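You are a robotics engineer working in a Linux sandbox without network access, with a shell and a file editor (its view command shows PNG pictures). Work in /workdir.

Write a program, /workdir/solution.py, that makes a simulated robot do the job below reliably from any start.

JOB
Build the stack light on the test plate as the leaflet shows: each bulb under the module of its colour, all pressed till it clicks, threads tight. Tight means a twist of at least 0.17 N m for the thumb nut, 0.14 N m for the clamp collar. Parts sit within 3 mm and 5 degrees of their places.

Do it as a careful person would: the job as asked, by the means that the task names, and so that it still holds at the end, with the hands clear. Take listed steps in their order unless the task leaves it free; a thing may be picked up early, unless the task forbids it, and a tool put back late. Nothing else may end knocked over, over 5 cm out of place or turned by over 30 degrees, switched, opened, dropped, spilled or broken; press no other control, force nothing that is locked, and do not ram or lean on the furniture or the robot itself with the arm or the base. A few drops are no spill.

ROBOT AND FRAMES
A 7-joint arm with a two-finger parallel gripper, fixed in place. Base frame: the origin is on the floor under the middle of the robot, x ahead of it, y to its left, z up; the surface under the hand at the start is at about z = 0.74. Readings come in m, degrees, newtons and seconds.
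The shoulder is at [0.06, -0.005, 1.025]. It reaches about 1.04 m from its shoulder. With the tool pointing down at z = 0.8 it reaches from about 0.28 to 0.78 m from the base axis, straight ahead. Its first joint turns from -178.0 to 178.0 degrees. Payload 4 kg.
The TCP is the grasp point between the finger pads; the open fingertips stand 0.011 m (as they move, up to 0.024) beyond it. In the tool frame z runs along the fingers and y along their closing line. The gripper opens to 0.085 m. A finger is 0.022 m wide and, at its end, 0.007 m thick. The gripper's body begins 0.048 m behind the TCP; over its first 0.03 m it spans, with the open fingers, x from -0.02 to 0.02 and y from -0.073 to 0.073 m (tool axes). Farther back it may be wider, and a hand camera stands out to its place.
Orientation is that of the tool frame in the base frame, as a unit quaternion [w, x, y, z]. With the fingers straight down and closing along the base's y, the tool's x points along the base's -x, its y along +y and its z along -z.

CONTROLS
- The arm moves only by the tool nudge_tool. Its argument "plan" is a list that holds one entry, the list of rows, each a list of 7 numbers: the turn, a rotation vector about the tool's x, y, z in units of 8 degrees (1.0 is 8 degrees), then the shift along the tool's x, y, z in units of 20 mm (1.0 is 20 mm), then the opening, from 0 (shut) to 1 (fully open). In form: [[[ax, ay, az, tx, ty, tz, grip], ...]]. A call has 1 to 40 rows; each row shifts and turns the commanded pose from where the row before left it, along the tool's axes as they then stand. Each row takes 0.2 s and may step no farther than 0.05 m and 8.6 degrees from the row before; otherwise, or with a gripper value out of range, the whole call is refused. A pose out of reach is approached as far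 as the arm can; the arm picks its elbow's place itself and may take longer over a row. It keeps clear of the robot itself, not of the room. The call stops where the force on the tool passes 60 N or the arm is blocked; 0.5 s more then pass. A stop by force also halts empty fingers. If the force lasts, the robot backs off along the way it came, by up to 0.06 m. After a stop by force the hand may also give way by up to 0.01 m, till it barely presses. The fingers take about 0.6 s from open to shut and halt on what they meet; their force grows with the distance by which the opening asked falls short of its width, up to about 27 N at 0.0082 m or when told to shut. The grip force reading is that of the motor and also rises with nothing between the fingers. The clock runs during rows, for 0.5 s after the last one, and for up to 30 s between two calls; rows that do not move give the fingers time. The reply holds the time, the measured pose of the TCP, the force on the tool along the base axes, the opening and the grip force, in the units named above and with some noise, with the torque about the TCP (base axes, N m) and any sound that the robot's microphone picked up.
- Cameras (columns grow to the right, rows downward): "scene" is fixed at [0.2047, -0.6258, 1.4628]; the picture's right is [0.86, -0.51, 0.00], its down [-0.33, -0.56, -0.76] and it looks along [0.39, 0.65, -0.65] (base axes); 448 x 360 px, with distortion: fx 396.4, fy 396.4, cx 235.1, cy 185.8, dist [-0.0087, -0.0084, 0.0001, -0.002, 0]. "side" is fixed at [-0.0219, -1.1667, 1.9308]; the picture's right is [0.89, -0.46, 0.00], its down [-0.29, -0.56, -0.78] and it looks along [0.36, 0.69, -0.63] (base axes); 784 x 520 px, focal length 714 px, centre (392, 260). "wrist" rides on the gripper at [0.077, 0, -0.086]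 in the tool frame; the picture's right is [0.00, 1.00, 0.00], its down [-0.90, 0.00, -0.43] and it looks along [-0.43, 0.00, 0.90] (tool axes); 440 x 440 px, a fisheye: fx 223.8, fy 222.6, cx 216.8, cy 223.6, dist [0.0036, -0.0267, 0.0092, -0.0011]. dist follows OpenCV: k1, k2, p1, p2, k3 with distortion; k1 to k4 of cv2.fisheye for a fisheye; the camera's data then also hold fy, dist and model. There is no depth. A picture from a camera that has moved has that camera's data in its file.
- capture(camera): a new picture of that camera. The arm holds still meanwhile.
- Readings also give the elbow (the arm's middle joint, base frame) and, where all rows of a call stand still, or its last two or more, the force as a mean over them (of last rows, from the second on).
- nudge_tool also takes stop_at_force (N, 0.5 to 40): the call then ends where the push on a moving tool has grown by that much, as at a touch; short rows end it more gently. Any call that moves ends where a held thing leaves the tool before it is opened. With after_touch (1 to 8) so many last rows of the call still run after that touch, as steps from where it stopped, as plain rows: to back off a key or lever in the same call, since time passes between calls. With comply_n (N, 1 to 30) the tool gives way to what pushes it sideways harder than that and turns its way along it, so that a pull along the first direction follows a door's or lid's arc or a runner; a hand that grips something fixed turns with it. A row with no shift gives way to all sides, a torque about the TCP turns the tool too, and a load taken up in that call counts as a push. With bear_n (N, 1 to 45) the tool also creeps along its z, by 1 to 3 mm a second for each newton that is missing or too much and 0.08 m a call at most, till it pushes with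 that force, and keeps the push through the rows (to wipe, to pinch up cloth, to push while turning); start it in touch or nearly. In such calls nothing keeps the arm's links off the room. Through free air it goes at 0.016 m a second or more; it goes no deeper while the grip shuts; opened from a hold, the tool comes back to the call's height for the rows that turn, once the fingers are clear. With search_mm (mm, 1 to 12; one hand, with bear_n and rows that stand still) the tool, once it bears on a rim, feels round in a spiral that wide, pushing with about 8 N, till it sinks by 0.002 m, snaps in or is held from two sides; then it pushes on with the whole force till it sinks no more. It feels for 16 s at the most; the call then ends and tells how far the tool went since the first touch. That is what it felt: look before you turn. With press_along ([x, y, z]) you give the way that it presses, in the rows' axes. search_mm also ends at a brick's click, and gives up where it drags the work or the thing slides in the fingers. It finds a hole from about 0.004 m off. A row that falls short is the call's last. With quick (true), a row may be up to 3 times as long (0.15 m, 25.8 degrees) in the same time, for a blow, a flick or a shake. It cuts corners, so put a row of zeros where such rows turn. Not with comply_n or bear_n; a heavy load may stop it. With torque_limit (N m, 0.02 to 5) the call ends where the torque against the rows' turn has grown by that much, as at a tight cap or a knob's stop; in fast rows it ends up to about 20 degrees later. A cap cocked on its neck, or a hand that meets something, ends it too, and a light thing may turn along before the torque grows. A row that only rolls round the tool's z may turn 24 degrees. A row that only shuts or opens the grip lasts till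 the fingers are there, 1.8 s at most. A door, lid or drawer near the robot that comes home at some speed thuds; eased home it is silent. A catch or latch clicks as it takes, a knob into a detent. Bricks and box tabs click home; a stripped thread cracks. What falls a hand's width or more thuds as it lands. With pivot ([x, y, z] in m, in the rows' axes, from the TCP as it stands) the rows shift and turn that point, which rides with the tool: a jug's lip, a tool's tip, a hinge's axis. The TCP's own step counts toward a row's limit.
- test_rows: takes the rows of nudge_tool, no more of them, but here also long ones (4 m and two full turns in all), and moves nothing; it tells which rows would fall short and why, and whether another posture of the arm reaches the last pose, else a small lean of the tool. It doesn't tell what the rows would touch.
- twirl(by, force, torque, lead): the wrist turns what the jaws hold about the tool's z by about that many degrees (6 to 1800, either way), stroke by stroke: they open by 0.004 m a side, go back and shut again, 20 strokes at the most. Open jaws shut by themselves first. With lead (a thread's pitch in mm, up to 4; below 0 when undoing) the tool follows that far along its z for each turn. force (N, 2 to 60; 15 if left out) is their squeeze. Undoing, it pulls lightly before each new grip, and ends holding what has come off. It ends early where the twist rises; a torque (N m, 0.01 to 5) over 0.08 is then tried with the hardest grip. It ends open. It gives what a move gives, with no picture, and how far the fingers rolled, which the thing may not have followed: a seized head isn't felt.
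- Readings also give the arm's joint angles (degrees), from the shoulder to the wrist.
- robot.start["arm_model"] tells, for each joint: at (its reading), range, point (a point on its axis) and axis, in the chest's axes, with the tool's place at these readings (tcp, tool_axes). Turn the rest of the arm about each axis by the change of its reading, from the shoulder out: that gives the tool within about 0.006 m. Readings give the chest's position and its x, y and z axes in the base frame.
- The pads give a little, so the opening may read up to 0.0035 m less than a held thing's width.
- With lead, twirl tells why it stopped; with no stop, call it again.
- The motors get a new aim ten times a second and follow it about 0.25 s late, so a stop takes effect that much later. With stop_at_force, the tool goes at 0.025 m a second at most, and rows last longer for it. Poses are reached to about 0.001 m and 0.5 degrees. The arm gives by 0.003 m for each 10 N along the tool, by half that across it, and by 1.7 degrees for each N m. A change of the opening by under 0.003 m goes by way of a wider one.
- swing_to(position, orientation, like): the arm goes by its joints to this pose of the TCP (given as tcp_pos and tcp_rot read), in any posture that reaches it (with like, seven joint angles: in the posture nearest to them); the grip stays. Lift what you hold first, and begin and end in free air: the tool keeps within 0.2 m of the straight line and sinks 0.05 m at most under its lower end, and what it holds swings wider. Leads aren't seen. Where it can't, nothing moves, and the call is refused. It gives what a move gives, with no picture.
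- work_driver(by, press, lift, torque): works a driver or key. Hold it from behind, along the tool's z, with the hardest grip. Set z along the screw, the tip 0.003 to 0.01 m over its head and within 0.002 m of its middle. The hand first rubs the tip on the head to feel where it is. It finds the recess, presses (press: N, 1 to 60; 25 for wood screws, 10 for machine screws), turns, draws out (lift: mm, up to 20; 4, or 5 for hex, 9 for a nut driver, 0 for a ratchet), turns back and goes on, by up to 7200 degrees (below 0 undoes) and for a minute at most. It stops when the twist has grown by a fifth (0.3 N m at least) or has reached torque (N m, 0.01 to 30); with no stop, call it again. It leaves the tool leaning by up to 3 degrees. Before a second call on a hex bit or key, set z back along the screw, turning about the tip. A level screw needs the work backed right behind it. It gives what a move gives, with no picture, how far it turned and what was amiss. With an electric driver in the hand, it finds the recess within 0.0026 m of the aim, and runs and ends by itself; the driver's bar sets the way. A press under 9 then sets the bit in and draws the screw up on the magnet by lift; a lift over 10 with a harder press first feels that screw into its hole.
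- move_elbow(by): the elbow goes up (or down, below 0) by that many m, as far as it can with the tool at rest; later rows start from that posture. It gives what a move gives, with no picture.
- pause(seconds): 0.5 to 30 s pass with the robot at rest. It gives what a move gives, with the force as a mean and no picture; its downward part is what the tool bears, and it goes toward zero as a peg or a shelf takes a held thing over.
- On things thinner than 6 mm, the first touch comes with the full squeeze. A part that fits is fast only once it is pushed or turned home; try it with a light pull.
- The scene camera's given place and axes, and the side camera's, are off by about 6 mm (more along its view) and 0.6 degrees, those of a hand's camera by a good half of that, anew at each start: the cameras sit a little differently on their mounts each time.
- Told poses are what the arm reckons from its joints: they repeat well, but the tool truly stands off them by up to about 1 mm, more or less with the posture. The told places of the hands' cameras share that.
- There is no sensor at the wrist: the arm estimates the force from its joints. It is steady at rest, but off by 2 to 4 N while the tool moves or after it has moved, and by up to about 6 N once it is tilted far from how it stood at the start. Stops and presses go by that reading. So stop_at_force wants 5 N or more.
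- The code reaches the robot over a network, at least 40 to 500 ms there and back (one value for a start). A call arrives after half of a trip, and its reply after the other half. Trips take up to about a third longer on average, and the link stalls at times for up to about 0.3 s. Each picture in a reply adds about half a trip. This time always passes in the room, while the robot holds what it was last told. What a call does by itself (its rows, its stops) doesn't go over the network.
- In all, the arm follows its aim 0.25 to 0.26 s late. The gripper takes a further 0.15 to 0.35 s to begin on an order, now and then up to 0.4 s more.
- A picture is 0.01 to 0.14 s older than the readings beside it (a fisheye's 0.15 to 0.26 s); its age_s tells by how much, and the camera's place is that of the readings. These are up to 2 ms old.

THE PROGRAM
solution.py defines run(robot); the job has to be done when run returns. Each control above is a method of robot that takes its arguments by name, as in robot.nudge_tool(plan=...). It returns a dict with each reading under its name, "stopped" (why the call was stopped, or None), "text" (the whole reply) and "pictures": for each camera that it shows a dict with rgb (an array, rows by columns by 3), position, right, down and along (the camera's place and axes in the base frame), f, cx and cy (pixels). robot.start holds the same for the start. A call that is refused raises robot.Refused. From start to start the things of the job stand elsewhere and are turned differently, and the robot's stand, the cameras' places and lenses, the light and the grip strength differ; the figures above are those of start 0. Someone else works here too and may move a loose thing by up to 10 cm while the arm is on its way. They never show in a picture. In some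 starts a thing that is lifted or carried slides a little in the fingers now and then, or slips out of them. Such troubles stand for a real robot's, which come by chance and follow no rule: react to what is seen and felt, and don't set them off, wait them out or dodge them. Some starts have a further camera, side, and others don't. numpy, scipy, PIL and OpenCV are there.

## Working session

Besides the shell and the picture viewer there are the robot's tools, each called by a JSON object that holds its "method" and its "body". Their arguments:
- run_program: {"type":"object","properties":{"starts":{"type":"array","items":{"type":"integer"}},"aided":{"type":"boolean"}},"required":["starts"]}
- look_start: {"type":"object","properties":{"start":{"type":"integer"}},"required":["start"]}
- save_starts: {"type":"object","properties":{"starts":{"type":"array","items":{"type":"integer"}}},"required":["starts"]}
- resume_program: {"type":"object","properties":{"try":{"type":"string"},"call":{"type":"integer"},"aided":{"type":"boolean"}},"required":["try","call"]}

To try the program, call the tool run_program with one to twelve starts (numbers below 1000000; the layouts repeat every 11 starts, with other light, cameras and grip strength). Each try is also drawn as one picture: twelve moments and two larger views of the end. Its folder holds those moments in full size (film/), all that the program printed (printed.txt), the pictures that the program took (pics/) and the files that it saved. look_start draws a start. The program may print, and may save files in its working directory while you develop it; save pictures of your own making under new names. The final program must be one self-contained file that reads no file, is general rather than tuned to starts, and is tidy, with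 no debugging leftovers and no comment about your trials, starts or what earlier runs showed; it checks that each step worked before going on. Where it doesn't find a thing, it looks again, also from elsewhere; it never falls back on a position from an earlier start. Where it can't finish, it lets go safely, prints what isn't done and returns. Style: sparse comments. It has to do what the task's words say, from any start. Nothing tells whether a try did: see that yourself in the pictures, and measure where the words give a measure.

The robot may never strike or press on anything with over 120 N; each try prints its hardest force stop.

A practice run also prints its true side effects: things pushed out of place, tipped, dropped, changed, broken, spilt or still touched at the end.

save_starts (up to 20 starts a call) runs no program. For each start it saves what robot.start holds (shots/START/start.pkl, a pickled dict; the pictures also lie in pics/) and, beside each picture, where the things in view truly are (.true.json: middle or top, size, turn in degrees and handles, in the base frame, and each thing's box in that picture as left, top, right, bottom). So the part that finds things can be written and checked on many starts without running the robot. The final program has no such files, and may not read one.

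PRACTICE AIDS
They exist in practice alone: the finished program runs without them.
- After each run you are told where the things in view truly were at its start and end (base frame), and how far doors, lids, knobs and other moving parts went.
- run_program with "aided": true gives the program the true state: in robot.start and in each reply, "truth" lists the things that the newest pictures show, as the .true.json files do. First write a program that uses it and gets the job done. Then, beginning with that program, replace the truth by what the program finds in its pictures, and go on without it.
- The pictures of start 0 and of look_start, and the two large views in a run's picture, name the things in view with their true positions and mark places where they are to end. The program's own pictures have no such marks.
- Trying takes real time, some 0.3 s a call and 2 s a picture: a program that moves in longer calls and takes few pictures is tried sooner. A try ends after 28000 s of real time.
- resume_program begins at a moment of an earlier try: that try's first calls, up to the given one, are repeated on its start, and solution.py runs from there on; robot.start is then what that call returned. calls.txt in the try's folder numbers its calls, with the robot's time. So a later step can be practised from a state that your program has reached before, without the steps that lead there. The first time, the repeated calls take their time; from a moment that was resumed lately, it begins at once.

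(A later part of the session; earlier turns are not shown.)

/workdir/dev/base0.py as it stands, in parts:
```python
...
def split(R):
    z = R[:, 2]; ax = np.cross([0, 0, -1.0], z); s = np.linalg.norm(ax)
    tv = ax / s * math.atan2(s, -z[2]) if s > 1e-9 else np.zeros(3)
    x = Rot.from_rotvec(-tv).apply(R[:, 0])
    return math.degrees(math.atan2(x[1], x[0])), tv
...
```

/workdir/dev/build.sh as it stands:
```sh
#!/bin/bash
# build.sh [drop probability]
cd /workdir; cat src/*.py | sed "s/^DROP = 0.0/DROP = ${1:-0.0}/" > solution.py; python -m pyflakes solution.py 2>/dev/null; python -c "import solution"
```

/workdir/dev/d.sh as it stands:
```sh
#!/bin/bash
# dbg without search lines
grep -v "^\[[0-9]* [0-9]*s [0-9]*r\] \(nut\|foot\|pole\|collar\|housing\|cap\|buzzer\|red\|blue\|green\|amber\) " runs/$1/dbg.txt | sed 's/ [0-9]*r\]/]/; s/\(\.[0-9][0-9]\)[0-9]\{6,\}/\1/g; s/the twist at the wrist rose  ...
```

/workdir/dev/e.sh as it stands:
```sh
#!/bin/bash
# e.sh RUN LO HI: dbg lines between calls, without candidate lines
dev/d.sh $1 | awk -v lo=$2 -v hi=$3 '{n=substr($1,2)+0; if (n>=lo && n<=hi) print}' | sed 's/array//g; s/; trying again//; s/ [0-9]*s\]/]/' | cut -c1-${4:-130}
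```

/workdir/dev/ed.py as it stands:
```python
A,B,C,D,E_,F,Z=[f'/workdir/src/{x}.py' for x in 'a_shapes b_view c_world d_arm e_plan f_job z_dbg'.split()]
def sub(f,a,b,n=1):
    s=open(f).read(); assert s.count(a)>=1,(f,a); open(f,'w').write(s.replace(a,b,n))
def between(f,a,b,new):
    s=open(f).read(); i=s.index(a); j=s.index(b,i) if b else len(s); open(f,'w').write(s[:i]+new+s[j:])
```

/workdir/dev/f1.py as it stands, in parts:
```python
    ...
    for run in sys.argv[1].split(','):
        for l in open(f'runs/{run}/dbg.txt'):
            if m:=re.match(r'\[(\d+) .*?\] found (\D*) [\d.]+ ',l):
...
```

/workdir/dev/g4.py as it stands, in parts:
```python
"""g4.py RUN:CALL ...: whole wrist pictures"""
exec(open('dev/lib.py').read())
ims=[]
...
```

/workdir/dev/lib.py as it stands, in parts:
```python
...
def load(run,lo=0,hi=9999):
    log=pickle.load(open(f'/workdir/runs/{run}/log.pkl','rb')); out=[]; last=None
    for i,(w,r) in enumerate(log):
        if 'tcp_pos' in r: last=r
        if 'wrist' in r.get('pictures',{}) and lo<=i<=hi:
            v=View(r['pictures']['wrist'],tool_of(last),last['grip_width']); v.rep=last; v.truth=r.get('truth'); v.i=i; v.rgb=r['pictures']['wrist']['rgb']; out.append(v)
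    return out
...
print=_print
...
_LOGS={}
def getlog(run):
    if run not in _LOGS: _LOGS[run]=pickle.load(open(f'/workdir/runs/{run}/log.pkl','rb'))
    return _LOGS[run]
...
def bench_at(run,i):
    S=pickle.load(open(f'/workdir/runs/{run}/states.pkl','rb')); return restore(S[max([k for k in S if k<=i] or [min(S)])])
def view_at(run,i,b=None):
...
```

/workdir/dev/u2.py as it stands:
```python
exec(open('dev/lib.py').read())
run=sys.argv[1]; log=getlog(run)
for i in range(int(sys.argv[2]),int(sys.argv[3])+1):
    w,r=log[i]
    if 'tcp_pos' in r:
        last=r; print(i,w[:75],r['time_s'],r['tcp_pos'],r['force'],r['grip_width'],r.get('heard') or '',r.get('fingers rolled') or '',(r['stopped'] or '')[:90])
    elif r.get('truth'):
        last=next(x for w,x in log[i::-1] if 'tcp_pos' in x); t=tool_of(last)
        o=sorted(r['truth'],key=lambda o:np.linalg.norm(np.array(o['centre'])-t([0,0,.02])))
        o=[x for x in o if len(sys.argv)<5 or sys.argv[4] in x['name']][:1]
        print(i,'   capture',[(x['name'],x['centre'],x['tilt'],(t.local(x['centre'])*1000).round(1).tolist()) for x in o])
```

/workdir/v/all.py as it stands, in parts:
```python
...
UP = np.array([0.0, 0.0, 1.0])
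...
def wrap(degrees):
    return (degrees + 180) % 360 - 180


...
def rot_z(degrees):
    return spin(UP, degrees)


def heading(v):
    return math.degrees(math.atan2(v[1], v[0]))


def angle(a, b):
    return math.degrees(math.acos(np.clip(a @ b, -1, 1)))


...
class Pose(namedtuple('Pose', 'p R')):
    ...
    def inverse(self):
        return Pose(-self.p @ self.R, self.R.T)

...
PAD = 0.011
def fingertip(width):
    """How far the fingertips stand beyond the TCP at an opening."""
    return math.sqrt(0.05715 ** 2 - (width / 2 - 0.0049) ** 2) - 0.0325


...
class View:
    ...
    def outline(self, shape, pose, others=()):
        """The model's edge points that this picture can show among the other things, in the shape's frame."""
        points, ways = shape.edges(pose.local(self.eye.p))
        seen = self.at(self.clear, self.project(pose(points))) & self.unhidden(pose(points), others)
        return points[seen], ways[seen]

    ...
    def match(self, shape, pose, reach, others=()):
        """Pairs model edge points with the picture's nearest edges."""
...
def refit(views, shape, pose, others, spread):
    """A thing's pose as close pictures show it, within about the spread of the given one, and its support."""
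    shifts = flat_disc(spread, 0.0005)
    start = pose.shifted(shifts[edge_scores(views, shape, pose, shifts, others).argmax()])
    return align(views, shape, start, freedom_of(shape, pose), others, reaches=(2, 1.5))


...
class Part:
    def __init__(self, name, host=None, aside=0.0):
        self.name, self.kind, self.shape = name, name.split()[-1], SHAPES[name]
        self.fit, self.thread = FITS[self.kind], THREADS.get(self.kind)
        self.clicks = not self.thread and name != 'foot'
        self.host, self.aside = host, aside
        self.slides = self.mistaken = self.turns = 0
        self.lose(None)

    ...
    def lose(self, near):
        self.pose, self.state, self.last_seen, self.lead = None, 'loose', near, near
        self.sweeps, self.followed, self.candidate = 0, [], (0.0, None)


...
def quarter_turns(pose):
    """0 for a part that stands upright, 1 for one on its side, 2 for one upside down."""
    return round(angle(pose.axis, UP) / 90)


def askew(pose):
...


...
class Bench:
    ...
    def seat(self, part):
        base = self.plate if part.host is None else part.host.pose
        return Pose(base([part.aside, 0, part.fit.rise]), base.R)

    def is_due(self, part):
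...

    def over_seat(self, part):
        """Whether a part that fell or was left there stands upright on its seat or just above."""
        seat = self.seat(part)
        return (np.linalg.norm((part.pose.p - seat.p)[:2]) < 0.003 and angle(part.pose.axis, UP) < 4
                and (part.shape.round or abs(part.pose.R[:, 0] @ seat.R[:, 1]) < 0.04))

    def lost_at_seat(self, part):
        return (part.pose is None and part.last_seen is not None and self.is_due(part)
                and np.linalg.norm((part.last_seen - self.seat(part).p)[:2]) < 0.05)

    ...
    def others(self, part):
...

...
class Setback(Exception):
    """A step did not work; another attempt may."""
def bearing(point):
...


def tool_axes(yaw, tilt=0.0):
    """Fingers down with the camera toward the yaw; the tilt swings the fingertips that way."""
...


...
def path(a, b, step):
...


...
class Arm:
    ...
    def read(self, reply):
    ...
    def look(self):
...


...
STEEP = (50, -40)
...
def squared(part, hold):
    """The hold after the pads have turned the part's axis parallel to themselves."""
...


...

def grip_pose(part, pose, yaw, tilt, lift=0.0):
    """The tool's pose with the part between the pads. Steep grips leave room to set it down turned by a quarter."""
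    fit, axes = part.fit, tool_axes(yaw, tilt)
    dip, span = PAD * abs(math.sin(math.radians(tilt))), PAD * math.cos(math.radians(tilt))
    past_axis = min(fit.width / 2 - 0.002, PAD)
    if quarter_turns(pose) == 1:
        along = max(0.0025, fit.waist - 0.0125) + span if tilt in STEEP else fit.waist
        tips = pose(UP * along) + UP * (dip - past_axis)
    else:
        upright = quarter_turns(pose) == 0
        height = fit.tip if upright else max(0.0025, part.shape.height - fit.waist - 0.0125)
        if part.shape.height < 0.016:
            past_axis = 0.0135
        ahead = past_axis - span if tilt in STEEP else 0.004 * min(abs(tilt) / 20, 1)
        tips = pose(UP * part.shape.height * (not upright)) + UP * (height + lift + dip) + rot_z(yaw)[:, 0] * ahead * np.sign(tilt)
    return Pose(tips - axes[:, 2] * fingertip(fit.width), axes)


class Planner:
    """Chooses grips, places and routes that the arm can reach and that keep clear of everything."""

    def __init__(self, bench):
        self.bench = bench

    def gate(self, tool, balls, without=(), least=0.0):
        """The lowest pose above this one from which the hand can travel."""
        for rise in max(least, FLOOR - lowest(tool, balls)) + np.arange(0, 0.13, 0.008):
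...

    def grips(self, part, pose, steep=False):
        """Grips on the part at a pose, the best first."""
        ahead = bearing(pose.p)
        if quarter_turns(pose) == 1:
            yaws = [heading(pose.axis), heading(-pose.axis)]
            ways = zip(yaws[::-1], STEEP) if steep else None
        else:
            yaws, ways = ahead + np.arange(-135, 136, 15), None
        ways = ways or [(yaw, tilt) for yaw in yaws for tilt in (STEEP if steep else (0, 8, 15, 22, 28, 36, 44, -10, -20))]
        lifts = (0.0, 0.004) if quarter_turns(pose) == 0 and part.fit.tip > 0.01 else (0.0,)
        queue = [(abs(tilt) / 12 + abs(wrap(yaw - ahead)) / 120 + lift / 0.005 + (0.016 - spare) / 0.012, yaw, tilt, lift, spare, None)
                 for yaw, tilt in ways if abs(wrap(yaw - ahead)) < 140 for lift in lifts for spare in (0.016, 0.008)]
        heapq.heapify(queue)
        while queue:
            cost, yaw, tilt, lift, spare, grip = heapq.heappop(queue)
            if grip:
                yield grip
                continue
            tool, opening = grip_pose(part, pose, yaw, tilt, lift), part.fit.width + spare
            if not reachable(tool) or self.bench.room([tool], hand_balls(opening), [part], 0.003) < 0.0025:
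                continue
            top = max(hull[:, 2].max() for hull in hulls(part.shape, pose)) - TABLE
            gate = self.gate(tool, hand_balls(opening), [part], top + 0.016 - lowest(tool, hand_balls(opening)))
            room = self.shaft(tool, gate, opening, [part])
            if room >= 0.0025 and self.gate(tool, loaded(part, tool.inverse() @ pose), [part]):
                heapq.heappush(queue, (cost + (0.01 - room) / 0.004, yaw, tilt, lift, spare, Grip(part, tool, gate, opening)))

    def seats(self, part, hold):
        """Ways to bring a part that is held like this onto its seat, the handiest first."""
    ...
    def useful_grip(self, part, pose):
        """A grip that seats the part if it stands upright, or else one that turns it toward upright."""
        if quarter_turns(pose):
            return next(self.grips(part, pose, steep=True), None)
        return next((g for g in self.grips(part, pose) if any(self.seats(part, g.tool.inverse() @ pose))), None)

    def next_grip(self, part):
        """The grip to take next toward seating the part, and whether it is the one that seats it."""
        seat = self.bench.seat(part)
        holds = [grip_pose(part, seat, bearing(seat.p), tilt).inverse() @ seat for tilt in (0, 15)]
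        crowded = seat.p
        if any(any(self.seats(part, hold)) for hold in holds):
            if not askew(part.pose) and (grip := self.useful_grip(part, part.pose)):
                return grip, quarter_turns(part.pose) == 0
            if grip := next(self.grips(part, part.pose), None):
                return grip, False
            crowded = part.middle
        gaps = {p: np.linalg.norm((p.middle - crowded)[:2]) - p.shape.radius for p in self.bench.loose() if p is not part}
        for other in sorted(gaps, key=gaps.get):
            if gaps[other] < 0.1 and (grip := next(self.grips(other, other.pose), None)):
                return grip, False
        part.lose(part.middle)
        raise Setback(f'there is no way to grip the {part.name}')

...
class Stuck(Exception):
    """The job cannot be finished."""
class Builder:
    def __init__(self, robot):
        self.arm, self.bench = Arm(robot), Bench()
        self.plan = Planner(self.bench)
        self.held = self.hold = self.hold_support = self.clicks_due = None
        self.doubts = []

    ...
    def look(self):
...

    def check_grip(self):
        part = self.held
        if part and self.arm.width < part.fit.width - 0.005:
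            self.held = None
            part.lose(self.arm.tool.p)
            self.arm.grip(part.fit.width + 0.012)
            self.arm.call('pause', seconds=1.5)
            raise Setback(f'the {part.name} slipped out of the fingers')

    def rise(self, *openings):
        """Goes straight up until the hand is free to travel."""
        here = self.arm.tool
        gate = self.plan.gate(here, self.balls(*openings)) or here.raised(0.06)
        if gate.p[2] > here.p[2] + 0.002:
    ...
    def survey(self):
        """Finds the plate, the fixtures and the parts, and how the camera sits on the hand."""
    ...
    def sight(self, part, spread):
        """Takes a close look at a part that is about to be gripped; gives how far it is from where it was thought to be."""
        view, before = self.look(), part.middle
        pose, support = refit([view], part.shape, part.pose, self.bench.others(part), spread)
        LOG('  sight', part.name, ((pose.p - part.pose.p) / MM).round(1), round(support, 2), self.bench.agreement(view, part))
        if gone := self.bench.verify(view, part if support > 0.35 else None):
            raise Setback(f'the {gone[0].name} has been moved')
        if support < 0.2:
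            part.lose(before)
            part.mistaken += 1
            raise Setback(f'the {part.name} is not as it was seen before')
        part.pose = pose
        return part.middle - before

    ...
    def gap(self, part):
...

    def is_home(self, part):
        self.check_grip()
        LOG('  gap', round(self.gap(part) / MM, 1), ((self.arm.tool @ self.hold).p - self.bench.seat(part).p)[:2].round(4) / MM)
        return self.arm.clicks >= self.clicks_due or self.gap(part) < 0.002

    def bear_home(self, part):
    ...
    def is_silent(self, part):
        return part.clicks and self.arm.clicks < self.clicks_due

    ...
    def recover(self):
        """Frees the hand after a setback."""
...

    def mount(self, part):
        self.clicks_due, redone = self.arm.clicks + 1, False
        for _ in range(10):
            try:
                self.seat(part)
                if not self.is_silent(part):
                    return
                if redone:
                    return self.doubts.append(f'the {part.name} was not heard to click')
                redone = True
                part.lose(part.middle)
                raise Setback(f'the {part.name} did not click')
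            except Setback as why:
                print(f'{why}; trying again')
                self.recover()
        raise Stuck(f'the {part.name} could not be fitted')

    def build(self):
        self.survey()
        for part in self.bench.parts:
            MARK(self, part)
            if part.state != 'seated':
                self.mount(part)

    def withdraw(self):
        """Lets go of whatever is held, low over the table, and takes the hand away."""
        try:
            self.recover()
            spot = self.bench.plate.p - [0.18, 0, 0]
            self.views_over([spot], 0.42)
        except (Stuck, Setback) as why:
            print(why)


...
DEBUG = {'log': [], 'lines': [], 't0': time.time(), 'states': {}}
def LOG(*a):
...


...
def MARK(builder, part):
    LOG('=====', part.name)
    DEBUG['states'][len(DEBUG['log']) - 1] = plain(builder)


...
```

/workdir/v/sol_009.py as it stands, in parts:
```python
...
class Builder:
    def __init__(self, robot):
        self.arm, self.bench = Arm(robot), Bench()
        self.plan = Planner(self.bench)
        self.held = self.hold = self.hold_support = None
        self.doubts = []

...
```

View /workdir/v/a.png

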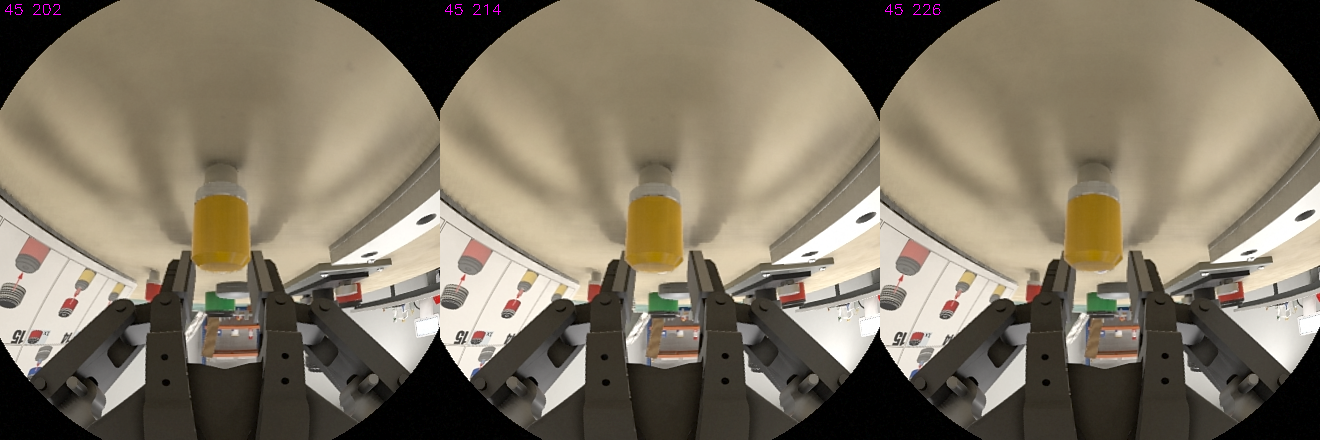

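```bash
cd /workdir && cat > dev/u8.py <<'E'
"""unforced slips: where the hand was, where the part ended"""
exec(open('dev/lib.py').read())
import os,re
n=0
for d in sorted(sum([glob.glob(f'runs/{p}*') for p in sys.argv[1:]],[])):
    run=os.path.basename(d)
    if not os.path.exists(d+'/dbg.txt'): continue
    L=open(d+'/dbg.txt').read().splitlines(); n+=1
    for k,l in enumerate(L):
        if m:=re.match(r'\[(\d+) .*PRINT the (.*) slipped out',l):
            if any('DROP' in x for x in L[max(k-3,0):k]): continue
            i=int(m.group(1)); name=m.group(2); log=getlog(run)
            j=next(j for j in range(i,0,-1) if 'tcp_pos' in log[j][1] and log[j][1]['grip_width']>0.012 and 'pause' not in log[j][0] and j<i-2)
            S=pickle.load(open(d+'/states.pkl','rb')) if os.path.exists(d+'/states.pkl') else None
            pl=np.array(list(S.values())[0]['plate'][0]) if S else np.zeros(3)
            a,b=np.array(log[j][1]['tcp_pos']),np.array(log[j+1][1].get('tcp_pos',[0,0,0]))
            f=next((x for x in L[k:k+400] if f'found {name}' in x),'')
            print(run,i,name,'from',(a-pl).round(3),'to',(b-pl).round(3),log[j+1][0][11:40],'|',re.sub(r'array|[\[\]() ]+',' ',f.split('found')[-1])[len(name):70] if f else '', (log[j+1][1].get('stopped') or '')[:30])
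    _LOGS.clear()
print(n,'runs')
E
python dev/u8.py 012 013 014 015 016 017 019
```

```text
016_start26 203 housing from [-0.132 -0.004  0.035] to [-0.559 -0.02  -0.74 ] amera': 'wrist'} |  
016_start30 55 nut from [ 0.069 -0.098  0.027] to [-0.558  0.13  -0.74 ] amera': 'wrist'} |  
016_start30 157 pole from [-0.111  0.047  0.065] to [-0.558  0.13  -0.74 ] amera': 'wrist'} |  
016_start30 257 housing from [-0.128 -0.081  0.035] to [-0.558  0.13  -0.74 ] amera': 'wrist'} |  
016_start32 52 nut from [-0.106  0.008  0.028] to [-0.608 -0.171 -0.74 ] amera': 'wrist'} |  
016_start32 213 blue module from [-0.122  0.122  0.035] to [-0.608 -0.171 -0.74 ] amera': 'wrist'} |  
016_start33 91 nut from [ 0.119 -0.133  0.028] to [-0.558 -0.07  -0.74 ] amera': 'wrist'} |  
016_start37 102 nut from [-0.     0.054  0.091] to [-0.557 -0.02  -0.74 ] amera': 'wrist'} |  
017_start3 81 nut from [-0.01  -0.116  0.03 ] to [-0.608  0.08  -0.74 ] amera': 'wrist'} | t 1.25   0.5307, -0.1209, 0.747 ,   0., 0., -1.  
017_start4 93 nut from [-0.094 -0.099  0.091] to [0.    0.055 0.091] {'plan': 7} | t 0.95   0.5973, -0.2738, 0.7637 ,   0.19, -0.61, 0.77  
017_start8 83 nut from [-0.186 -0.248  0.091] to [-0.084 -0.082  0.093] {'plan': 11} | t 1.14   0.3715, -0.3732, 0.747 ,   0., 0., 1.  stopped in row 7: the held thi
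019_start47 83 nut from [ 0.027 -0.105  0.09 ] to [-0.104 -0.109  0.086] {'plan': 29} | t 1.23   0.358 , -0.2268, 0.747 ,   0., 0., -1.  stopped in row 29: the held th
019_start51 37 foot from [0.177 0.154 0.036] to [-0.559 -0.119 -0.74 ] amera': 'wrist'} | t 1.12   0.7398, 0.2729, 0.7558 ,   0., 0., 1.  
019_start51 126 nut from [ 0.127 -0.071  0.09 ] to [0.    0.054 0.09 ] {'plan': 7} | t 1.13   0.6404, 0.1055, 0.747 ,   0., 0., -1.  stopped in row 7: the held thi
019_start53 232 collar from [-0.002  0.005  0.089] to [-0.559 -0.17  -0.74 ] amera': 'wrist'} | r 0.84   0.6329, 0.1225, 0.7587 ,   0.99, -0.17, 0.  
42 runs
```

```bash
cd /workdir && dev/e.sh 019_start51 126 200; python dev/u2.py 019_start51 150 172 nut 2>&1 | head -30
```

```text
[126] PRINT the nut slipped out of the fingers
[138] found nut 1.13 (([0.6404, 0.1055, 0.747 ]), ([ 0., 0., -1.]))
[138] grip nut False 15 0
[140] sight nut [ 0.6 -0.2 0. ] 0.58 0.99
[142] sight nut [0.2 0.4 0. ] 0.6 None
[145] hold [-0.7 0.2 21.5] 0.43 0.0235
[149] put down True [ 0.2 -0.2 0.3]
[157] found nut 1.18 (([0.6708, 0.0366, 0.747 ]), ([ 0., 0., -1.]))
[157] grip nut False -74 -40
[160] sight nut [ 0.2 -1. 0. ] 0.66 0.99
[162] sight nut [-0.4 0.2 0. ] 0.59 0.78
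[165] PRINT the grip on the nut failed
[172] found nut 1.13 (([0.6634, 0.048 , 0.747 ]), ([ 0., 0., -1.]))
[172] grip nut False -74 -40
[175] sight nut [ 0.1 -0.8 0. ] 0.66 0.99
[177] sight nut [-0.4 0.5 0. ] 0.6 0.81
[179] hold [ 6.8 -0.1 24.6] 0.58 0.024
[183] put down True [ 0.3 -0.1 -1.8]
[192] found nut 0.87 (([0.6754, 0.0376, 0.7517]), ([-0.05, 1. , 0. ]))
[192] grip nut False 88 -40
[195] sight nut [ 0.4 -0.3 0. ] 0.48 0.55
[197] sight nut [-2.1 -3. 0. ] 0.75 None
[200] hold [-4. 0.8 23.4] 0.28 0.024
150 nudge_tool {'plan': 2} 521.4 [0.672, 0.037, 0.7667] [0.0, 1.2, 0.2] 0.0352   
151 nudge_tool {'plan': 5} 523.4 [0.6718, 0.037, 0.8252] [0.8, 0.0, 0.3] 0.0352   
152 nudge_tool {'plan': 6} 525.6 [0.55, -0.0315, 0.8318] [0.7, 0.8, 0.4] 0.0851   
154 nudge_tool {'plan': 6} 528.4 [0.5675, 0.1031, 0.8232] [0.6, -0.2, -0.3] 0.0851   
156 nudge_tool {'plan': 5} 531.0 [0.6585, 0.0358, 0.8226] [0.5, -0.2, 0.2] 0.0851   
158 nudge_tool {'plan': 3} 539.4 [0.6579, 0.0356, 0.8277] [0.1, -0.4, -0.1] 0.0851   
159 nudge_tool {'plan': 20} 544.3 [0.6738, 0.027, 0.8259] [0.8, 0.2, -0.5] 0.04   
161 nudge_tool {'plan': 14, 'stop_at_force': 6} 548.7 [0.6748, 0.0262, 0.7682] [1.8, 0.8, 0.2] 0.04   
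163 nudge_tool {'plan': 3, 'stop_at_force': 6} 550.9 [0.6738, 0.0253, 0.7686] [1.2, 0.9, 0.6] 0.04   
164 nudge_tool {'plan': 2} 552.8 [0.6747, 0.0246, 0.7711] [2.0, -1.2, 3.9] 0.0   
165 nudge_tool {'plan': 2} 554.8 [0.6738, 0.0257, 0.7681] [1.2, -0.2, -0.1] 0.04   
166 nudge_tool {'plan': 5} 556.7 [0.6734, 0.026, 0.8269] [1.2, 0.6, -0.9] 0.04   
167 nudge_tool {'plan': 17} 561.0 [0.5499, -0.0324, 0.8324] [1.4, 1.0, 0.5] 0.0851   
168    capture [('thumb nut', [0.558, 0.066, 0.761], 0, [-7.2, -98.6, 71.3])]
169 nudge_tool {'plan': 6} 563.8 [0.5676, 0.1021, 0.8225] [-0.5, -0.4, -0.3] 0.0851   
170    capture [('thumb nut', [0.558, 0.066, 0.761], 0, [-33.5, 34.9, 53.3])]
171 nudge_tool {'plan': 5} 566.3 [0.6573, 0.0344, 0.8221] [0.1, -0.3, 0.1] 0.0851   
172    capture [('thumb nut', [0.663, 0.048, 0.747], 180, [-20.1, -13.2, 72.7])]
```

```bash
cd /workdir && python - <<'E'
exec(open('dev/ed.py').read())
between(E_,"def grip_pose(","class Planner:",'''def grip_pose(part, pose, yaw, tilt, lift=0.0):
    """The tool's pose with the part between the pads. Steep grips leave room to set it down turned by a quarter."""
    fit, axes, short = part.fit, tool_axes(yaw, tilt), part.shape.height < 0.02
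    dip, span = PAD * abs(math.sin(math.radians(tilt))), PAD * math.cos(math.radians(tilt))
    past_axis = min(fit.width / 2 - 0.002, PAD)
    if quarter_turns(pose) == 1:
        along = (-0.001 if short else max(0.0025, fit.waist - 0.0125)) + span if tilt in STEEP else fit.waist
        tips = pose(UP * along) + UP * (dip - past_axis)
    else:
        waist = fit.waist if quarter_turns(pose) == 0 else part.shape.height - fit.waist
        height = fit.tip if quarter_turns(pose) == 0 else max(0.0025, waist - 0.0125)
        ahead = (0.016 if short else past_axis) - span if tilt in STEEP else 0.004 * min(abs(tilt) / 20, 1)
        tips = pose(UP * fit.waist) + UP * (height - waist + lift + dip) + rot_z(yaw)[:, 0] * ahead * np.sign(tilt)
    return Pose(tips - axes[:, 2] * fingertip(fit.width), axes)


''')
between(E_,"    def grips(self, part, pose, steep=False):","        heapq.heapify(queue)",'''    def grips(self, part, pose, steep=False):
        """Grips on the part at a pose, the best first. Pads that shut along a part's lean set it straight."""
        ahead, lying = bearing(pose.p), quarter_turns(pose) == 1
        yaws = [heading(-pose.axis), heading(pose.axis)] if lying else ahead + np.arange(-135, 136, 15)
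        tilts = STEEP if steep else (0, 8, 15, 22, 28, 36, 44, -10, -20)
        ways = zip(yaws, tilts) if lying and steep else itertools.product(yaws, tilts)
        lifts = (0.0, 0.004) if quarter_turns(pose) == 0 and part.fit.tip > 0.01 else (0.0,)
        queue = [(abs(tilt) / 12 + abs(wrap(yaw - ahead)) / 120 + 10 * abs(pose.axis @ rot_z(yaw)[:, 0])
                  + lift / 0.005 + (0.016 - spare) / 0.012, yaw, tilt, lift, spare, None)
                 for yaw, tilt in ways if abs(wrap(yaw - ahead)) < 140 for lift in lifts for spare in (0.016, 0.008)]
''')
sub(E_,"if any(self.seats(part, g.tool.inverse() @ pose))), None)","if any(self.seats(part, squared(part, g.tool.inverse() @ pose)))), None)")
sub(E_,"""            if not askew(part.pose) and (grip := self.useful_grip(part, part.pose)):
""","""            ready = self.bench.over_seat(part) or not askew(part.pose) and part.mistaken < 2
            if ready and (grip := self.useful_grip(part, part.pose)):
""")
between(C,"    def over_seat(self, part):","    def lost_at_seat",'''    def over_seat(self, part):
        """Whether a part that fell or was left there stands on its seat or hangs just above."""
        seat, lean = self.seat(part), angle(part.pose.axis, UP)
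        fits = lean < 35 if part.shape.round else lean < 4 and abs(part.pose.R[:, 0] @ seat.R[:, 1]) < 0.04
        return fits and np.linalg.norm((part.middle - seat.p)[:2]) < 0.003

''')
sub(C,"self.slides = self.mistaken = self.turns = 0","self.attempts = self.slides = self.mistaken = self.silences = self.turns = 0")
sub(F,"        self.held = self.hold = self.hold_support = self.clicks_due = None\n        self.doubts = []","        self.held = self.hold = self.hold_support = None\n        self.clicked, self.doubts = [], []")
sub(F,"""            raise Setback(f'the {part.name} slipped out of the fingers')
""","""            raise Setback(f'the {part.name} slipped out of the fingers')
        if self.arm.clicks < len(self.clicked):
            part = self.clicked.pop()
            part.lose(part.middle)
            raise Setback(f'the {part.name} came loose')
""")
sub(F,"""        view, before = self.look(), part.middle
        pose, support = refit([view], part.shape, part.pose, self.bench.others(part), spread)
""","""        view, before, others = self.look(), part.middle, self.bench.others(part)
        if len(view.outline(part.shape, part.pose, others)[0]) < 20:
            return np.zeros(3)
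        pose, support = refit([view], part.shape, part.pose, others, spread)
""")
sub(F,"""        return self.arm.clicks >= self.clicks_due or self.gap(part) < 0.002
""","""        if part.clicks and self.gap(part) < -0.008:
            part.host.lose(part.host.middle)
            raise Setback(f'the {part.host.name} is missing from its seat')
        return (part.clicks and not self.is_silent(part)) or self.gap(part) < 0.002
""")
sub(F,"return part.clicks and self.arm.clicks < self.clicks_due","return part.clicks and self.arm.clicks <= len(self.clicked)")
between(F,"    def mount(self, part):","    def withdraw",'''    def mount(self, part):
        self.seat(part)
        if self.is_silent(part):
            part.silences += 1
            if part.silences < 2:
                part.lose(part.middle)
                raise Setback(f'the {part.name} did not click')
            self.doubts.append(f'the {part.name} was not heard to click')
        elif part.clicks:
            self.clicked.append(part)
        self.arm.clicks = len(self.clicked)

    def build(self):
        self.survey()
        while part := next((p for p in self.bench.parts if p.state != 'seated'), None):
            MARK(self, part)
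            part.attempts += 1
            if part.attempts > 12:
                raise Stuck(f'the {part.name} could not be fitted')
            try:
                self.mount(part)
            except Setback as why:
                print(f'{why}; trying again')
                self.recover()

''')
sub(Z,"    LOG('=====', part.name)\n","    if DEBUG.get('last') is part:\n        return\n    DEBUG['last'] = part\n    LOG('=====', part.name)\n")
E
dev/build.sh; cat dev/mk.py; cat dev/flip.py
```

```text
"""mk.py RUN CALL [script]: solution.py that resumes from a MARK state (the last one at or before CALL)."""
import sys,pickle,glob,base64
run,call=sys.argv[1],int(sys.argv[2])
S=pickle.load(open(f'/workdir/runs/{run}/states.pkl','rb')); k=max(k for k in S if k<=call)
src=''.join(open(f).read() for f in sorted(glob.glob('/workdir/src/*.py')))
body=open(sys.argv[3]).read() if len(sys.argv)>3 else '''
def script(B, robot):
    B.survey = lambda: None
    B.build()
    B.withdraw()
    print('doubts', B.doubts)
'''
src+=f'''

import base64
STATE = pickle.loads(base64.b64decode({base64.b64encode(pickle.dumps(S[k]))!r}))
{body}

def _run(robot):
    r = robot.pause(seconds=0.5); r['pictures'] = robot.capture(camera='wrist')['pictures']; robot.start = r
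    B = Builder(robot); b, d = B.bench, STATE; P = lambda x: None if x is None else Pose(*x)
    b.plate, b.rack, b.leaflet = P(d['plate']), P(d['rack']), P(d['leaflet']); b.table = (P(d['table'][0]), d['table'][1]); b.tint, b.mount = d['tint'], d['mount']
    for p, (x, s) in zip(b.parts, d['parts']): p.pose, p.state = P(x), s
    B.arm.opening = d['opening']
    script(B, robot)
'''
open('/workdir/solution.py','w').write(src); print('state at',k)


def _build(B):
    B.survey()
    groups = [['nut', 'housing', 'cap', 'blue bulb'], ['cap', 'collar', 'buzzer', 'pole'], ['collar', 'red module', 'nut', 'green bulb']]
    for name in groups[int(B.bench.mount[0] * 1e7) % 3]:
        part = next(p for p in B.bench.parts if p.name == name)
        MARK(B, part)
        try:
            for _ in range(4):
                B.locate(part)
                if quarter_turns(part.pose) == 2:
                    break
                fake = flipped(part.shape, part.pose)
                grip = next(B.plan.grips(part, fake, steep=True), None) or next(B.plan.grips(part, part.pose))
                LOG('invert', name, quarter_turns(part.pose))
                B.pick(grip)
                B.hold = flipped(part.shape, B.hold) if round(math.degrees(math.asin(grip.tool.R[2, 0]))) in STEEP else B.hold
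                B.put_down(False)
            for _ in range(7):
                B.locate(part)
                if quarter_turns(part.pose) == 0 and not askew(part.pose):
                    break
                try:
                    grip = B.plan.useful_grip(part, part.pose) or next(B.plan.grips(part, part.pose))
                    LOG('right', name, quarter_turns(part.pose), round(math.degrees(math.asin(grip.tool.R[2, 0]))))
                    B.pick(grip)
                    B.put_down(True)
                except Setback as why:
                    print(why)
                    B.recover()
        except (Setback, Stuck, StopIteration) as why:
            print('gave up', name, repr(why))
            B.recover()


Builder.build = _build
```

```bash
cd /workdir && python - <<'E'
exec(open('dev/ed.py').read())
sub(F,"""        if self.arm.clicks < len(self.clicked):
            part = self.clicked.pop()
            part.lose(part.middle)
            raise Setback(f'the {part.name} came loose')
""","""        if part:
            self.check_clicks()

    def check_clicks(self):
        \"\"\"A click that is heard to come undone is taken to be the latest one.\"\"\"
        if self.arm.clicks < len(self.clicked):
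            part = self.clicked.pop()
            part.lose(part.middle)
            raise Setback(f'the {part.name} came loose')
""")
between(F,"    def mount(self, part):","    def withdraw",'''    def mount(self, part):
        self.check_clicks()
        self.seat(part)
        self.check_clicks()
        if self.is_silent(part):
            part.silences += 1
            if part.silences < 2:
                raise Setback(f'the {part.name} did not click')
            self.doubts.append(f'the {part.name} was not heard to click')
        elif part.clicks:
            self.clicked.append(part)
        self.arm.clicks = len(self.clicked)

    def build(self):
        self.survey()
        while part := next((p for p in self.bench.parts if p.state != 'seated'), None):
            MARK(self, part)
            part.attempts += 1
            if part.attempts > 12:
                raise Stuck(f'the {part.name} could not be fitted')
            try:
                self.mount(part)
            except Setback as why:
                print(f'{why}; trying again')
                if part.state == 'seated':
                    part.lose(part.middle)
                self.recover()

''')
sub(C,"""        base = self.plate if part.host is None else part.host.pose
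""","""        base = self.plate if part.host is None else part.host.pose if self.is_due(part) else self.seat(part.host)
""")
sub('dev/mk.py',"    B.arm.opening = d['opening']\n","    B.arm.opening = d['opening']; B.clicked = [p for p in b.parts if p.state == 'seated' and p.clicks]; B.arm.clicks = len(B.clicked)\n")
E
dev/build.sh; python - <<'E'
import pickle
for r in ('019_start53','019_start45','019_start51'):
    S=pickle.load(open(f'/workdir/runs/{r}/states.pkl','rb')); print(r,list(S))
E
sed -n 190,215p runs/019_start53/calls.txt | cut -c1-150
```

```text
019_start53 [28, 43, 73, 181, 196, 315]
019_start45 [27, 43, 74, 102, 117, 144, 159]
019_start51 [27, 58, 115, 244, 259, 287, 302, 377, 392, 408, 423, 438, 500, 515, 552, 578]
190 747.9 s nudge_tool
191 748.0 s capture
192 750.0 s nudge_tool
193 753.9 s nudge_tool
194 755.5 s nudge_tool
195 757.1 s nudge_tool
196 757.2 s capture
197 758.6 s nudge_tool
198 761.2 s nudge_tool
199 761.3 s capture
200 764.9 s nudge_tool
201 765.0 s capture
202 766.3 s nudge_tool
203 768.2 s nudge_tool
204 768.4 s capture
205 770.3 s nudge_tool
206 773.0 s nudge_tool
207 774.2 s nudge_tool
208 775.6 s nudge_tool
209 777.4 s nudge_tool
210 779.0 s nudge_tool
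211 781.1 s pause
212 782.3 s nudge_tool
213 782.4 s capture
214 785.7 s nudge_tool
215 785.8 s capture
```

```bash
cd /workdir && cat > dev/lost.tpl <<'E'
def script(B, robot):
    B.survey = lambda: None
    part = next(p for p in B.bench.parts if p.state != 'seated')
    part.lose(B.arm.tool.p)
    B.arm.opening = B.arm.width
    B.arm.clicks -= POPS
    last, mount = next(p for p in B.bench.parts if p.name == 'UNTIL'), B.mount
    def until(p):
        if p is last: raise Stuck('enough')
        mount(p)
    B.mount = until
    B.build()
E
sed 's/POPS/0/; s/UNTIL/blue bulb/' dev/lost.tpl > v/s.py; python dev/mk.py 019_start53 211 v/s.py
```

```text
state at 196
```

{"method": "resume_program", "body": {"try": "019_start53", "call": 211, "aided": true}}

```text
start 53: the program ran to its end; ended at 1183 s after 121 calls; force stops 0; side effects: none; picture: runs/020_start53/film.png
truly, at the start (base frame, m): tower foot middle [0.667, 0.137, 0.756], turned -98.0 degrees; thumb nut middle [0.676, 0.036, 0.747], turned 81.0 degrees; thumb nut middle [0.507, -0.005, 0.747], turned 40.0 degrees; tower pole middle [0.598, -0.18, 0.781], turned -90.0 degrees; clamp collar middle [0.677, -0.104, 0.747], turned -162.0 degrees; terminal housing middle [0.488, 0.521, 0.761], turned 126.0 degrees; led bulb middle [0.735, 0.162, 0.755], turned 56.0 degrees; light module middle [0.656, 0.458, 0.761], turned -68.0 degrees; led bulb middle [0.748, -0.044, 0.755], turned 62.0 degrees; light module middle [0.638, 0.36, 0.761], turned -163.0 degrees; led bulb middle [0.756, 0.003, 0.755], turned 153.0 degrees; light module middle [0.427, 0.382, 0.761], turned 163.0 degrees; led bulb middle [0.697, 0.269, 0.755], turned -117.0 degrees; light module middle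 [0.374, 0.223, 0.761], turned 29.0 degrees; buzzer middle [0.445, 0.125, 0.756], turned -178.0 degrees; top cap middle [0.783, 0.351, 0.749], turned 103.0 degrees
truly, at the end (base frame, m): tower foot middle [0.559, 0.171, 0.764], turned -90.0 degrees; thumb nut middle [0.558, 0.116, 0.761], turned 66.0 degrees; thumb nut middle [0.558, 0.224, 0.761], turned 132.0 degrees; tower pole middle [0.97, 0.409, 0.749], turned 35.0 degrees; clamp collar middle [0.687, 0.089, 0.747], turned -158.0 degrees; terminal housing middle [0.488, 0.521, 0.761], turned 126.0 degrees; led bulb middle [0.735, 0.162, 0.755], turned 56.0 degrees; light module middle [0.656, 0.458, 0.761], turned -68.0 degrees; led bulb middle [0.748, -0.044, 0.755], turned 62.0 degrees; light module middle [0.638, 0.36, 0.761], turned -163.0 degrees; led bulb middle [0.756, 0.003, 0.755], turned 153.0 degrees; light module middle [0.427, 0.382, 0.761], turned 163.0 degrees; led bulb middle [0.685, 0.304, 0.748], turned -157.0 degrees; light module middle [0.374, 0.223, 0.761], turned 29.0 degrees; buzzer middle [0.445, 0.125, 0.756], turned -178.0 degrees; top cap middle [0.783, 0.352, 0.749], turned 104.0 degrees
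the pole came loose; trying again
Traceback (most recent call last):
  File "solution.py", line 1843, in run
    _run(Spy(robot))
    ~~~~^^^^^^^^^^^^
  File "solution.py", line 1916, in _run
    script(B, robot)
    ~~~~~~^^^^^^^^^^
  File "solution.py", line 1907, in script
    B.build()
    ~~~~~~~^^
  File "solution.py", line 1766, in build
    self.mount(part)
    ~~~~~~~~~~^^^^^^
  File "solution.py", line 1905, in until
    mount(p)
    ~~~~~^^^
  File "solution.py", line 1747, in mount
    self.seat(part)
    ~~~~~~~~~^^^^^^
  File "solution.py", line 1733, in seat
    self.locate(part)
    ~~~~~~~~~~~^^^^^^
  File "solution.py", line 1487, in locate
    raise Stuck(f'the {wanted.name} was not found')
<run_path>.Stuck: the pole was not found

real 1931 calls 122
```

```bash
cd /workdir; dev/e.sh 020_start53 0 130 | head -60; python dev/u2.py 020_start53 14 40 collar | head -40
```

```text
[2] ===== collar
[14] found collar 0.7 (([0.5586, 0.1718, 0.8071]), ([ 0.21, -0.38, 0.9 ]))
[26] found collar 0.44 (([0.5583, 0.1736, 0.807 ]), ([0., 0., 1.]))
[26] grip collar True 15 0
[28] sight collar [0.1 0.3 0. ] 0.79 0.66
[30] sight collar [-0.1 -0.3 0. ] 0.79 0.52
[33] hold [-0.2 0.7 17.7] 0.3 0.0396
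[34] gap 24.2 [-0.5 1.1]
[36] gap 23.6 [-0.4 1.4]
[39] in hand [ 0.02 -0.03 -0. ] 0.26 0.0396
[39] stack foot [ 0.2 -0.06 0. ] 0.48 1.0
[42] gap 24.4 [-0.7 0.8]
[44] gap 22.5 [-0.6 1. ]
[45] heard pop
[45] PRINT the pole came loose
[49] put down True [0.4 1. 5.6]
[51] ===== pole
[64] gone red bulb [0.698 0.269 0.755] -0.72
[64] found pole 0.3 (([0.5522, 0.1067, 0.7573]), ([0.73, 0.68, 0.1 ]))
[64] found collar 1.27 (([0.6883, 0.0887, 0.7475]), ([0., 0., 1.]))
[64] found red bulb 1.18 (([0.686 , 0.3044, 0.7474]), ([-0.39, 0.92, 0. ]))
[76] found pole 0.28 (([ 0.5811, -0.2082, 0.7895]), ([0., 0., 1.]))
[91] found pole 0.33 (([ 0.6212, -0.084 , 0.7885]), ([ 0.12, -0.06, 0.99]))
[105] found pole 0.35 (([ 0.5945, -0.207 , 0.762 ]), ([ 0.06, -1. , 0. ]))
[121] found pole 0.31 (([0.5741, 0.1119, 0.7786]), ([0. , 0.99, 0.14]))
[121] PRINT Traceback (most recent call last):
 File "solution.py", line 1843, in run
 _run(Spy(robot))
 ~~~~^^^^^^^^^^^^
 File "solution.py", line 1916, in _run
 script(B, robot)
 ~~~~~~^^^^^^^^^^
 File "solution.py", line 1907, in script
 B.build()
 ~~~~~~~^^
 File "solution.py", line 1766, in build
 self.mount(part)
 ~~~~~~~~~~^^^^^^
 File "solution.py", line 1905, in until
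 mount(p)
 ~~~~~^^^
 File "solution.py", line 1747, in mount
 self.seat(part)
 ~~~~~~~~~^^^^^^
 File "solution.py", line 1733, in seat
 self.locate(part)
 ~~~~~~~~~~~^^^^^^
 File "solution.py", line 1487, in locate
 raise Stuck(f'the {wanted.name} was not found')
<run_path>.Stuck: the pole was not found

14    capture [('clamp collar', [0.558, 0.172, 0.807], 24, [17.1, -7.5, 80.0])]
15 nudge_tool {'plan': 10} 833.3 [0.3681, -0.0914, 0.9318] [-0.3, 1.0, 0.1] 0.0848   
16    capture [('clamp collar', [0.558, 0.172, 0.807], 24, [127.6, -286.2, 151.1])]
17 nudge_tool {'plan': 9} 836.0 [0.6162, -0.0957, 0.9215] [-0.5, -0.4, -1.2] 0.0848   
18    capture [('clamp collar', [0.558, 0.172, 0.807], 24, [-114.0, -262.3, 79.7])]
19 nudge_tool {'plan': 9} 838.6 [0.6166, 0.1642, 0.9236] [-0.8, -1.0, -0.1] 0.0848   
20    capture [('clamp collar', [0.558, 0.172, 0.807], 24, [-93.6, -15.2, 90.0])]
21 nudge_tool {'plan': 9} 841.3 [0.6176, 0.4266, 0.9212] [-1.4, 1.0, -0.4] 0.0848   
22    capture [('clamp collar', [0.558, 0.172, 0.807], 24, [-166.7, 223.1, 62.2])]
23 nudge_tool {'plan': 8} 843.7 [0.3901, 0.4218, 0.9221] [0.2, 1.0, -2.1] 0.0848   
24    capture [('clamp collar', [0.558, 0.172, 0.807], 24, [2.9, 297.1, 124.8])]
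25 nudge_tool {'plan': 9} 846.3 [0.3685, 0.1575, 0.9317] [-0.5, 0.1, -0.8] 0.0848   
26    capture [('clamp collar', [0.558, 0.172, 0.807], 24, [163.6, 26.2, 155.6])]
27 nudge_tool {'plan': 8} 878.7 [0.5588, 0.1713, 0.8574] [-1.3, 0.5, -0.7] 0.054   
28    capture [('clamp collar', [0.558, 0.172, 0.807], 24, [-0.4, -1.0, 50.4])]
29 nudge_tool {'plan': 9, 'stop_at_force': 6} 881.4 [0.5589, 0.1727, 0.8258] [-0.8, 0.4, 0.8] 0.054   
30    capture [('clamp collar', [0.558, 0.172, 0.807], 24, [-1.2, 0.1, 18.8])]
31 nudge_tool {'plan': 3, 'stop_at_force': 6} 882.9 [0.5588, 0.1718, 0.8249] [-0.8, -0.1, 1.0] 0.054   
32 nudge_tool {'plan': 2} 884.3 [0.5586, 0.172, 0.8248] [-0.4, -0.5, 1.2] 0.0396   
33    capture [('clamp collar', [0.558, 0.172, 0.807], 22, [-0.5, -0.3, 17.8])]
34 nudge_tool {'plan': 15, 'bear_n': 7, 'press_along': [-0.0001280460716866008 888.1 [0.5585, 0.1723, 0.8239] [-1.5, -0.2, 6.7] 0.0396   
35 nudge_tool {'plan': 7, 'bear_n': 7, 'press_along': [-0.006324207148294754,  894.1 [0.558, 0.1723, 0.8235] [-1.1, -0.9, 0.7] 0.0396   stopped in row 7: it sank and bears again, or is held from two sides; the commanded pose i
36 nudge_tool {'plan': 15, 'bear_n': 7, 'press_along': [-0.01796450329429283,  897.7 [0.5582, 0.1726, 0.8232] [-3.6, -1.8, 6.9] 0.0396   
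37 nudge_tool {'plan': 5} 899.4 [0.558, 0.1725, 0.8638] [-1.1, -0.2, -0.8] 0.0396   
38 nudge_tool {'plan': 4} 900.8 [0.5597, 0.1718, 0.873] [-1.2, -0.3, -0.7] 0.0396   
39    capture [('clamp collar', [0.559, 0.171, 0.856], 21, [-0.2, 0.2, 17.0])]
40 nudge_tool {'plan': 6, 'stop_at_force': 6} 903.0 [0.56, 0.1721, 0.8549] [-1.6, -1.3, 1.5] 0.0396   
```

```bash
cd /workdir && python - <<'E'
exec(open('dev/ed.py').read())
sub(E_,'''the best first. Pads that shut along a part's lean set it straight."""''','''the best first. The pads shut across a part's lean, so as not to cock it."""''')
sub(E_,"10 * abs(pose.axis @ rot_z(yaw)[:, 0])","10 * abs(pose.axis @ rot_z(yaw)[:, 1])")
sub(E_,"if any(self.seats(part, squared(part, g.tool.inverse() @ pose)))), None)","if any(self.seats(part, g.tool.inverse() @ pose))), None)")
sub(E_,"""            ready = self.bench.over_seat(part) or not askew(part.pose) and part.mistaken < 2
            if ready and (grip := self.useful_grip(part, part.pose)):
""","""            if not askew(part.pose) and part.mistaken < 2 and (grip := self.useful_grip(part, part.pose)):
""")
between(C,"    def over_seat(self, part):","    def lost_at_seat",'''    def over_seat(self, part):
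        """Whether a part that fell or was left there stands upright on its seat or just above."""
        seat = self.seat(part)
        return (np.linalg.norm((part.pose.p - seat.p)[:2]) < 0.003 and angle(part.pose.axis, UP) < 4
                and (part.shape.round or abs(part.pose.R[:, 0] @ seat.R[:, 1]) < 0.04))

''')
E
sed 's/POPS/0/; s/UNTIL/housing/' dev/lost.tpl > v/s.py; python dev/mk.py 019_start53 211 v/s.py
```

```text
state at 196
```

{"method": "resume_program", "body": {"try": "019_start53", "call": 211, "aided": true}}

```text
start 53: the program ran to its end; ended at 1210 s after 107 calls; force stops 0; side effects: none; picture: runs/021_start53/film.png
truly, at the start (base frame, m): tower foot middle [0.667, 0.137, 0.756], turned -98.0 degrees; thumb nut middle [0.676, 0.036, 0.747], turned 81.0 degrees; thumb nut middle [0.507, -0.005, 0.747], turned 40.0 degrees; tower pole middle [0.598, -0.18, 0.781], turned -90.0 degrees; clamp collar middle [0.677, -0.104, 0.747], turned -162.0 degrees; terminal housing middle [0.488, 0.521, 0.761], turned 126.0 degrees; led bulb middle [0.735, 0.162, 0.755], turned 56.0 degrees; light module middle [0.656, 0.458, 0.761], turned -68.0 degrees; led bulb middle [0.748, -0.044, 0.755], turned 62.0 degrees; light module middle [0.638, 0.36, 0.761], turned -163.0 degrees; led bulb middle [0.756, 0.003, 0.755], turned 153.0 degrees; light module middle [0.427, 0.382, 0.761], turned 163.0 degrees; led bulb middle [0.697, 0.269, 0.755], turned -117.0 degrees; light module middle [0.374, 0.223, 0.761], turned 29.0 degrees; buzzer middle [0.445, 0.125, 0.756], turned -178.0 degrees; top cap middle [0.783, 0.351, 0.749], turned 103.0 degrees
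truly, at the end (base frame, m): tower foot middle [0.559, 0.171, 0.764], turned -90.0 degrees; thumb nut middle [0.558, 0.116, 0.761], turned 67.0 degrees; thumb nut middle [0.558, 0.224, 0.761], turned 132.0 degrees; tower pole middle [0.559, 0.171, 0.791], turned -65.0 degrees; clamp collar middle [0.559, 0.171, 0.778], turned -51.0 degrees; terminal housing middle [0.488, 0.521, 0.761], turned 126.0 degrees; led bulb middle [0.735, 0.162, 0.755], turned 56.0 degrees; light module middle [0.656, 0.458, 0.761], turned -68.0 degrees; led bulb middle [0.748, -0.044, 0.755], turned 62.0 degrees; light module middle [0.638, 0.36, 0.761], turned -163.0 degrees; led bulb middle [0.756, 0.003, 0.755], turned 153.0 degrees; light module middle [0.427, 0.382, 0.761], turned 163.0 degrees; led bulb middle [0.697, 0.269, 0.755], turned -117.0 degrees; light module middle [0.374, 0.223, 0.761], turned 29.0 degrees; buzzer middle [0.445, 0.125, 0.756], turned -178.0 degrees; top cap middle [0.783, 0.351, 0.749], turned 103.0 degrees
the pole came loose; trying again
Traceback (most recent call last):
  File "solution.py", line 1842, in run
    _run(Spy(robot))
    ~~~~^^^^^^^^^^^^
  File "solution.py", line 1915, in _run
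    script(B, robot)
    ~~~~~~^^^^^^^^^^
  File "solution.py", line 1906, in script
    B.build()
    ~~~~~~~^^
  File "solution.py", line 1765, in build
    self.mount(part)
    ~~~~~~~~~~^^^^^^
  File "solution.py", line 1903, in until
    if p is last: raise Stuck('enough')
                  ^^^^^^^^^^^^^^^^^^^^^
<run_path>.Stuck: enough

real 1074 calls 108
```

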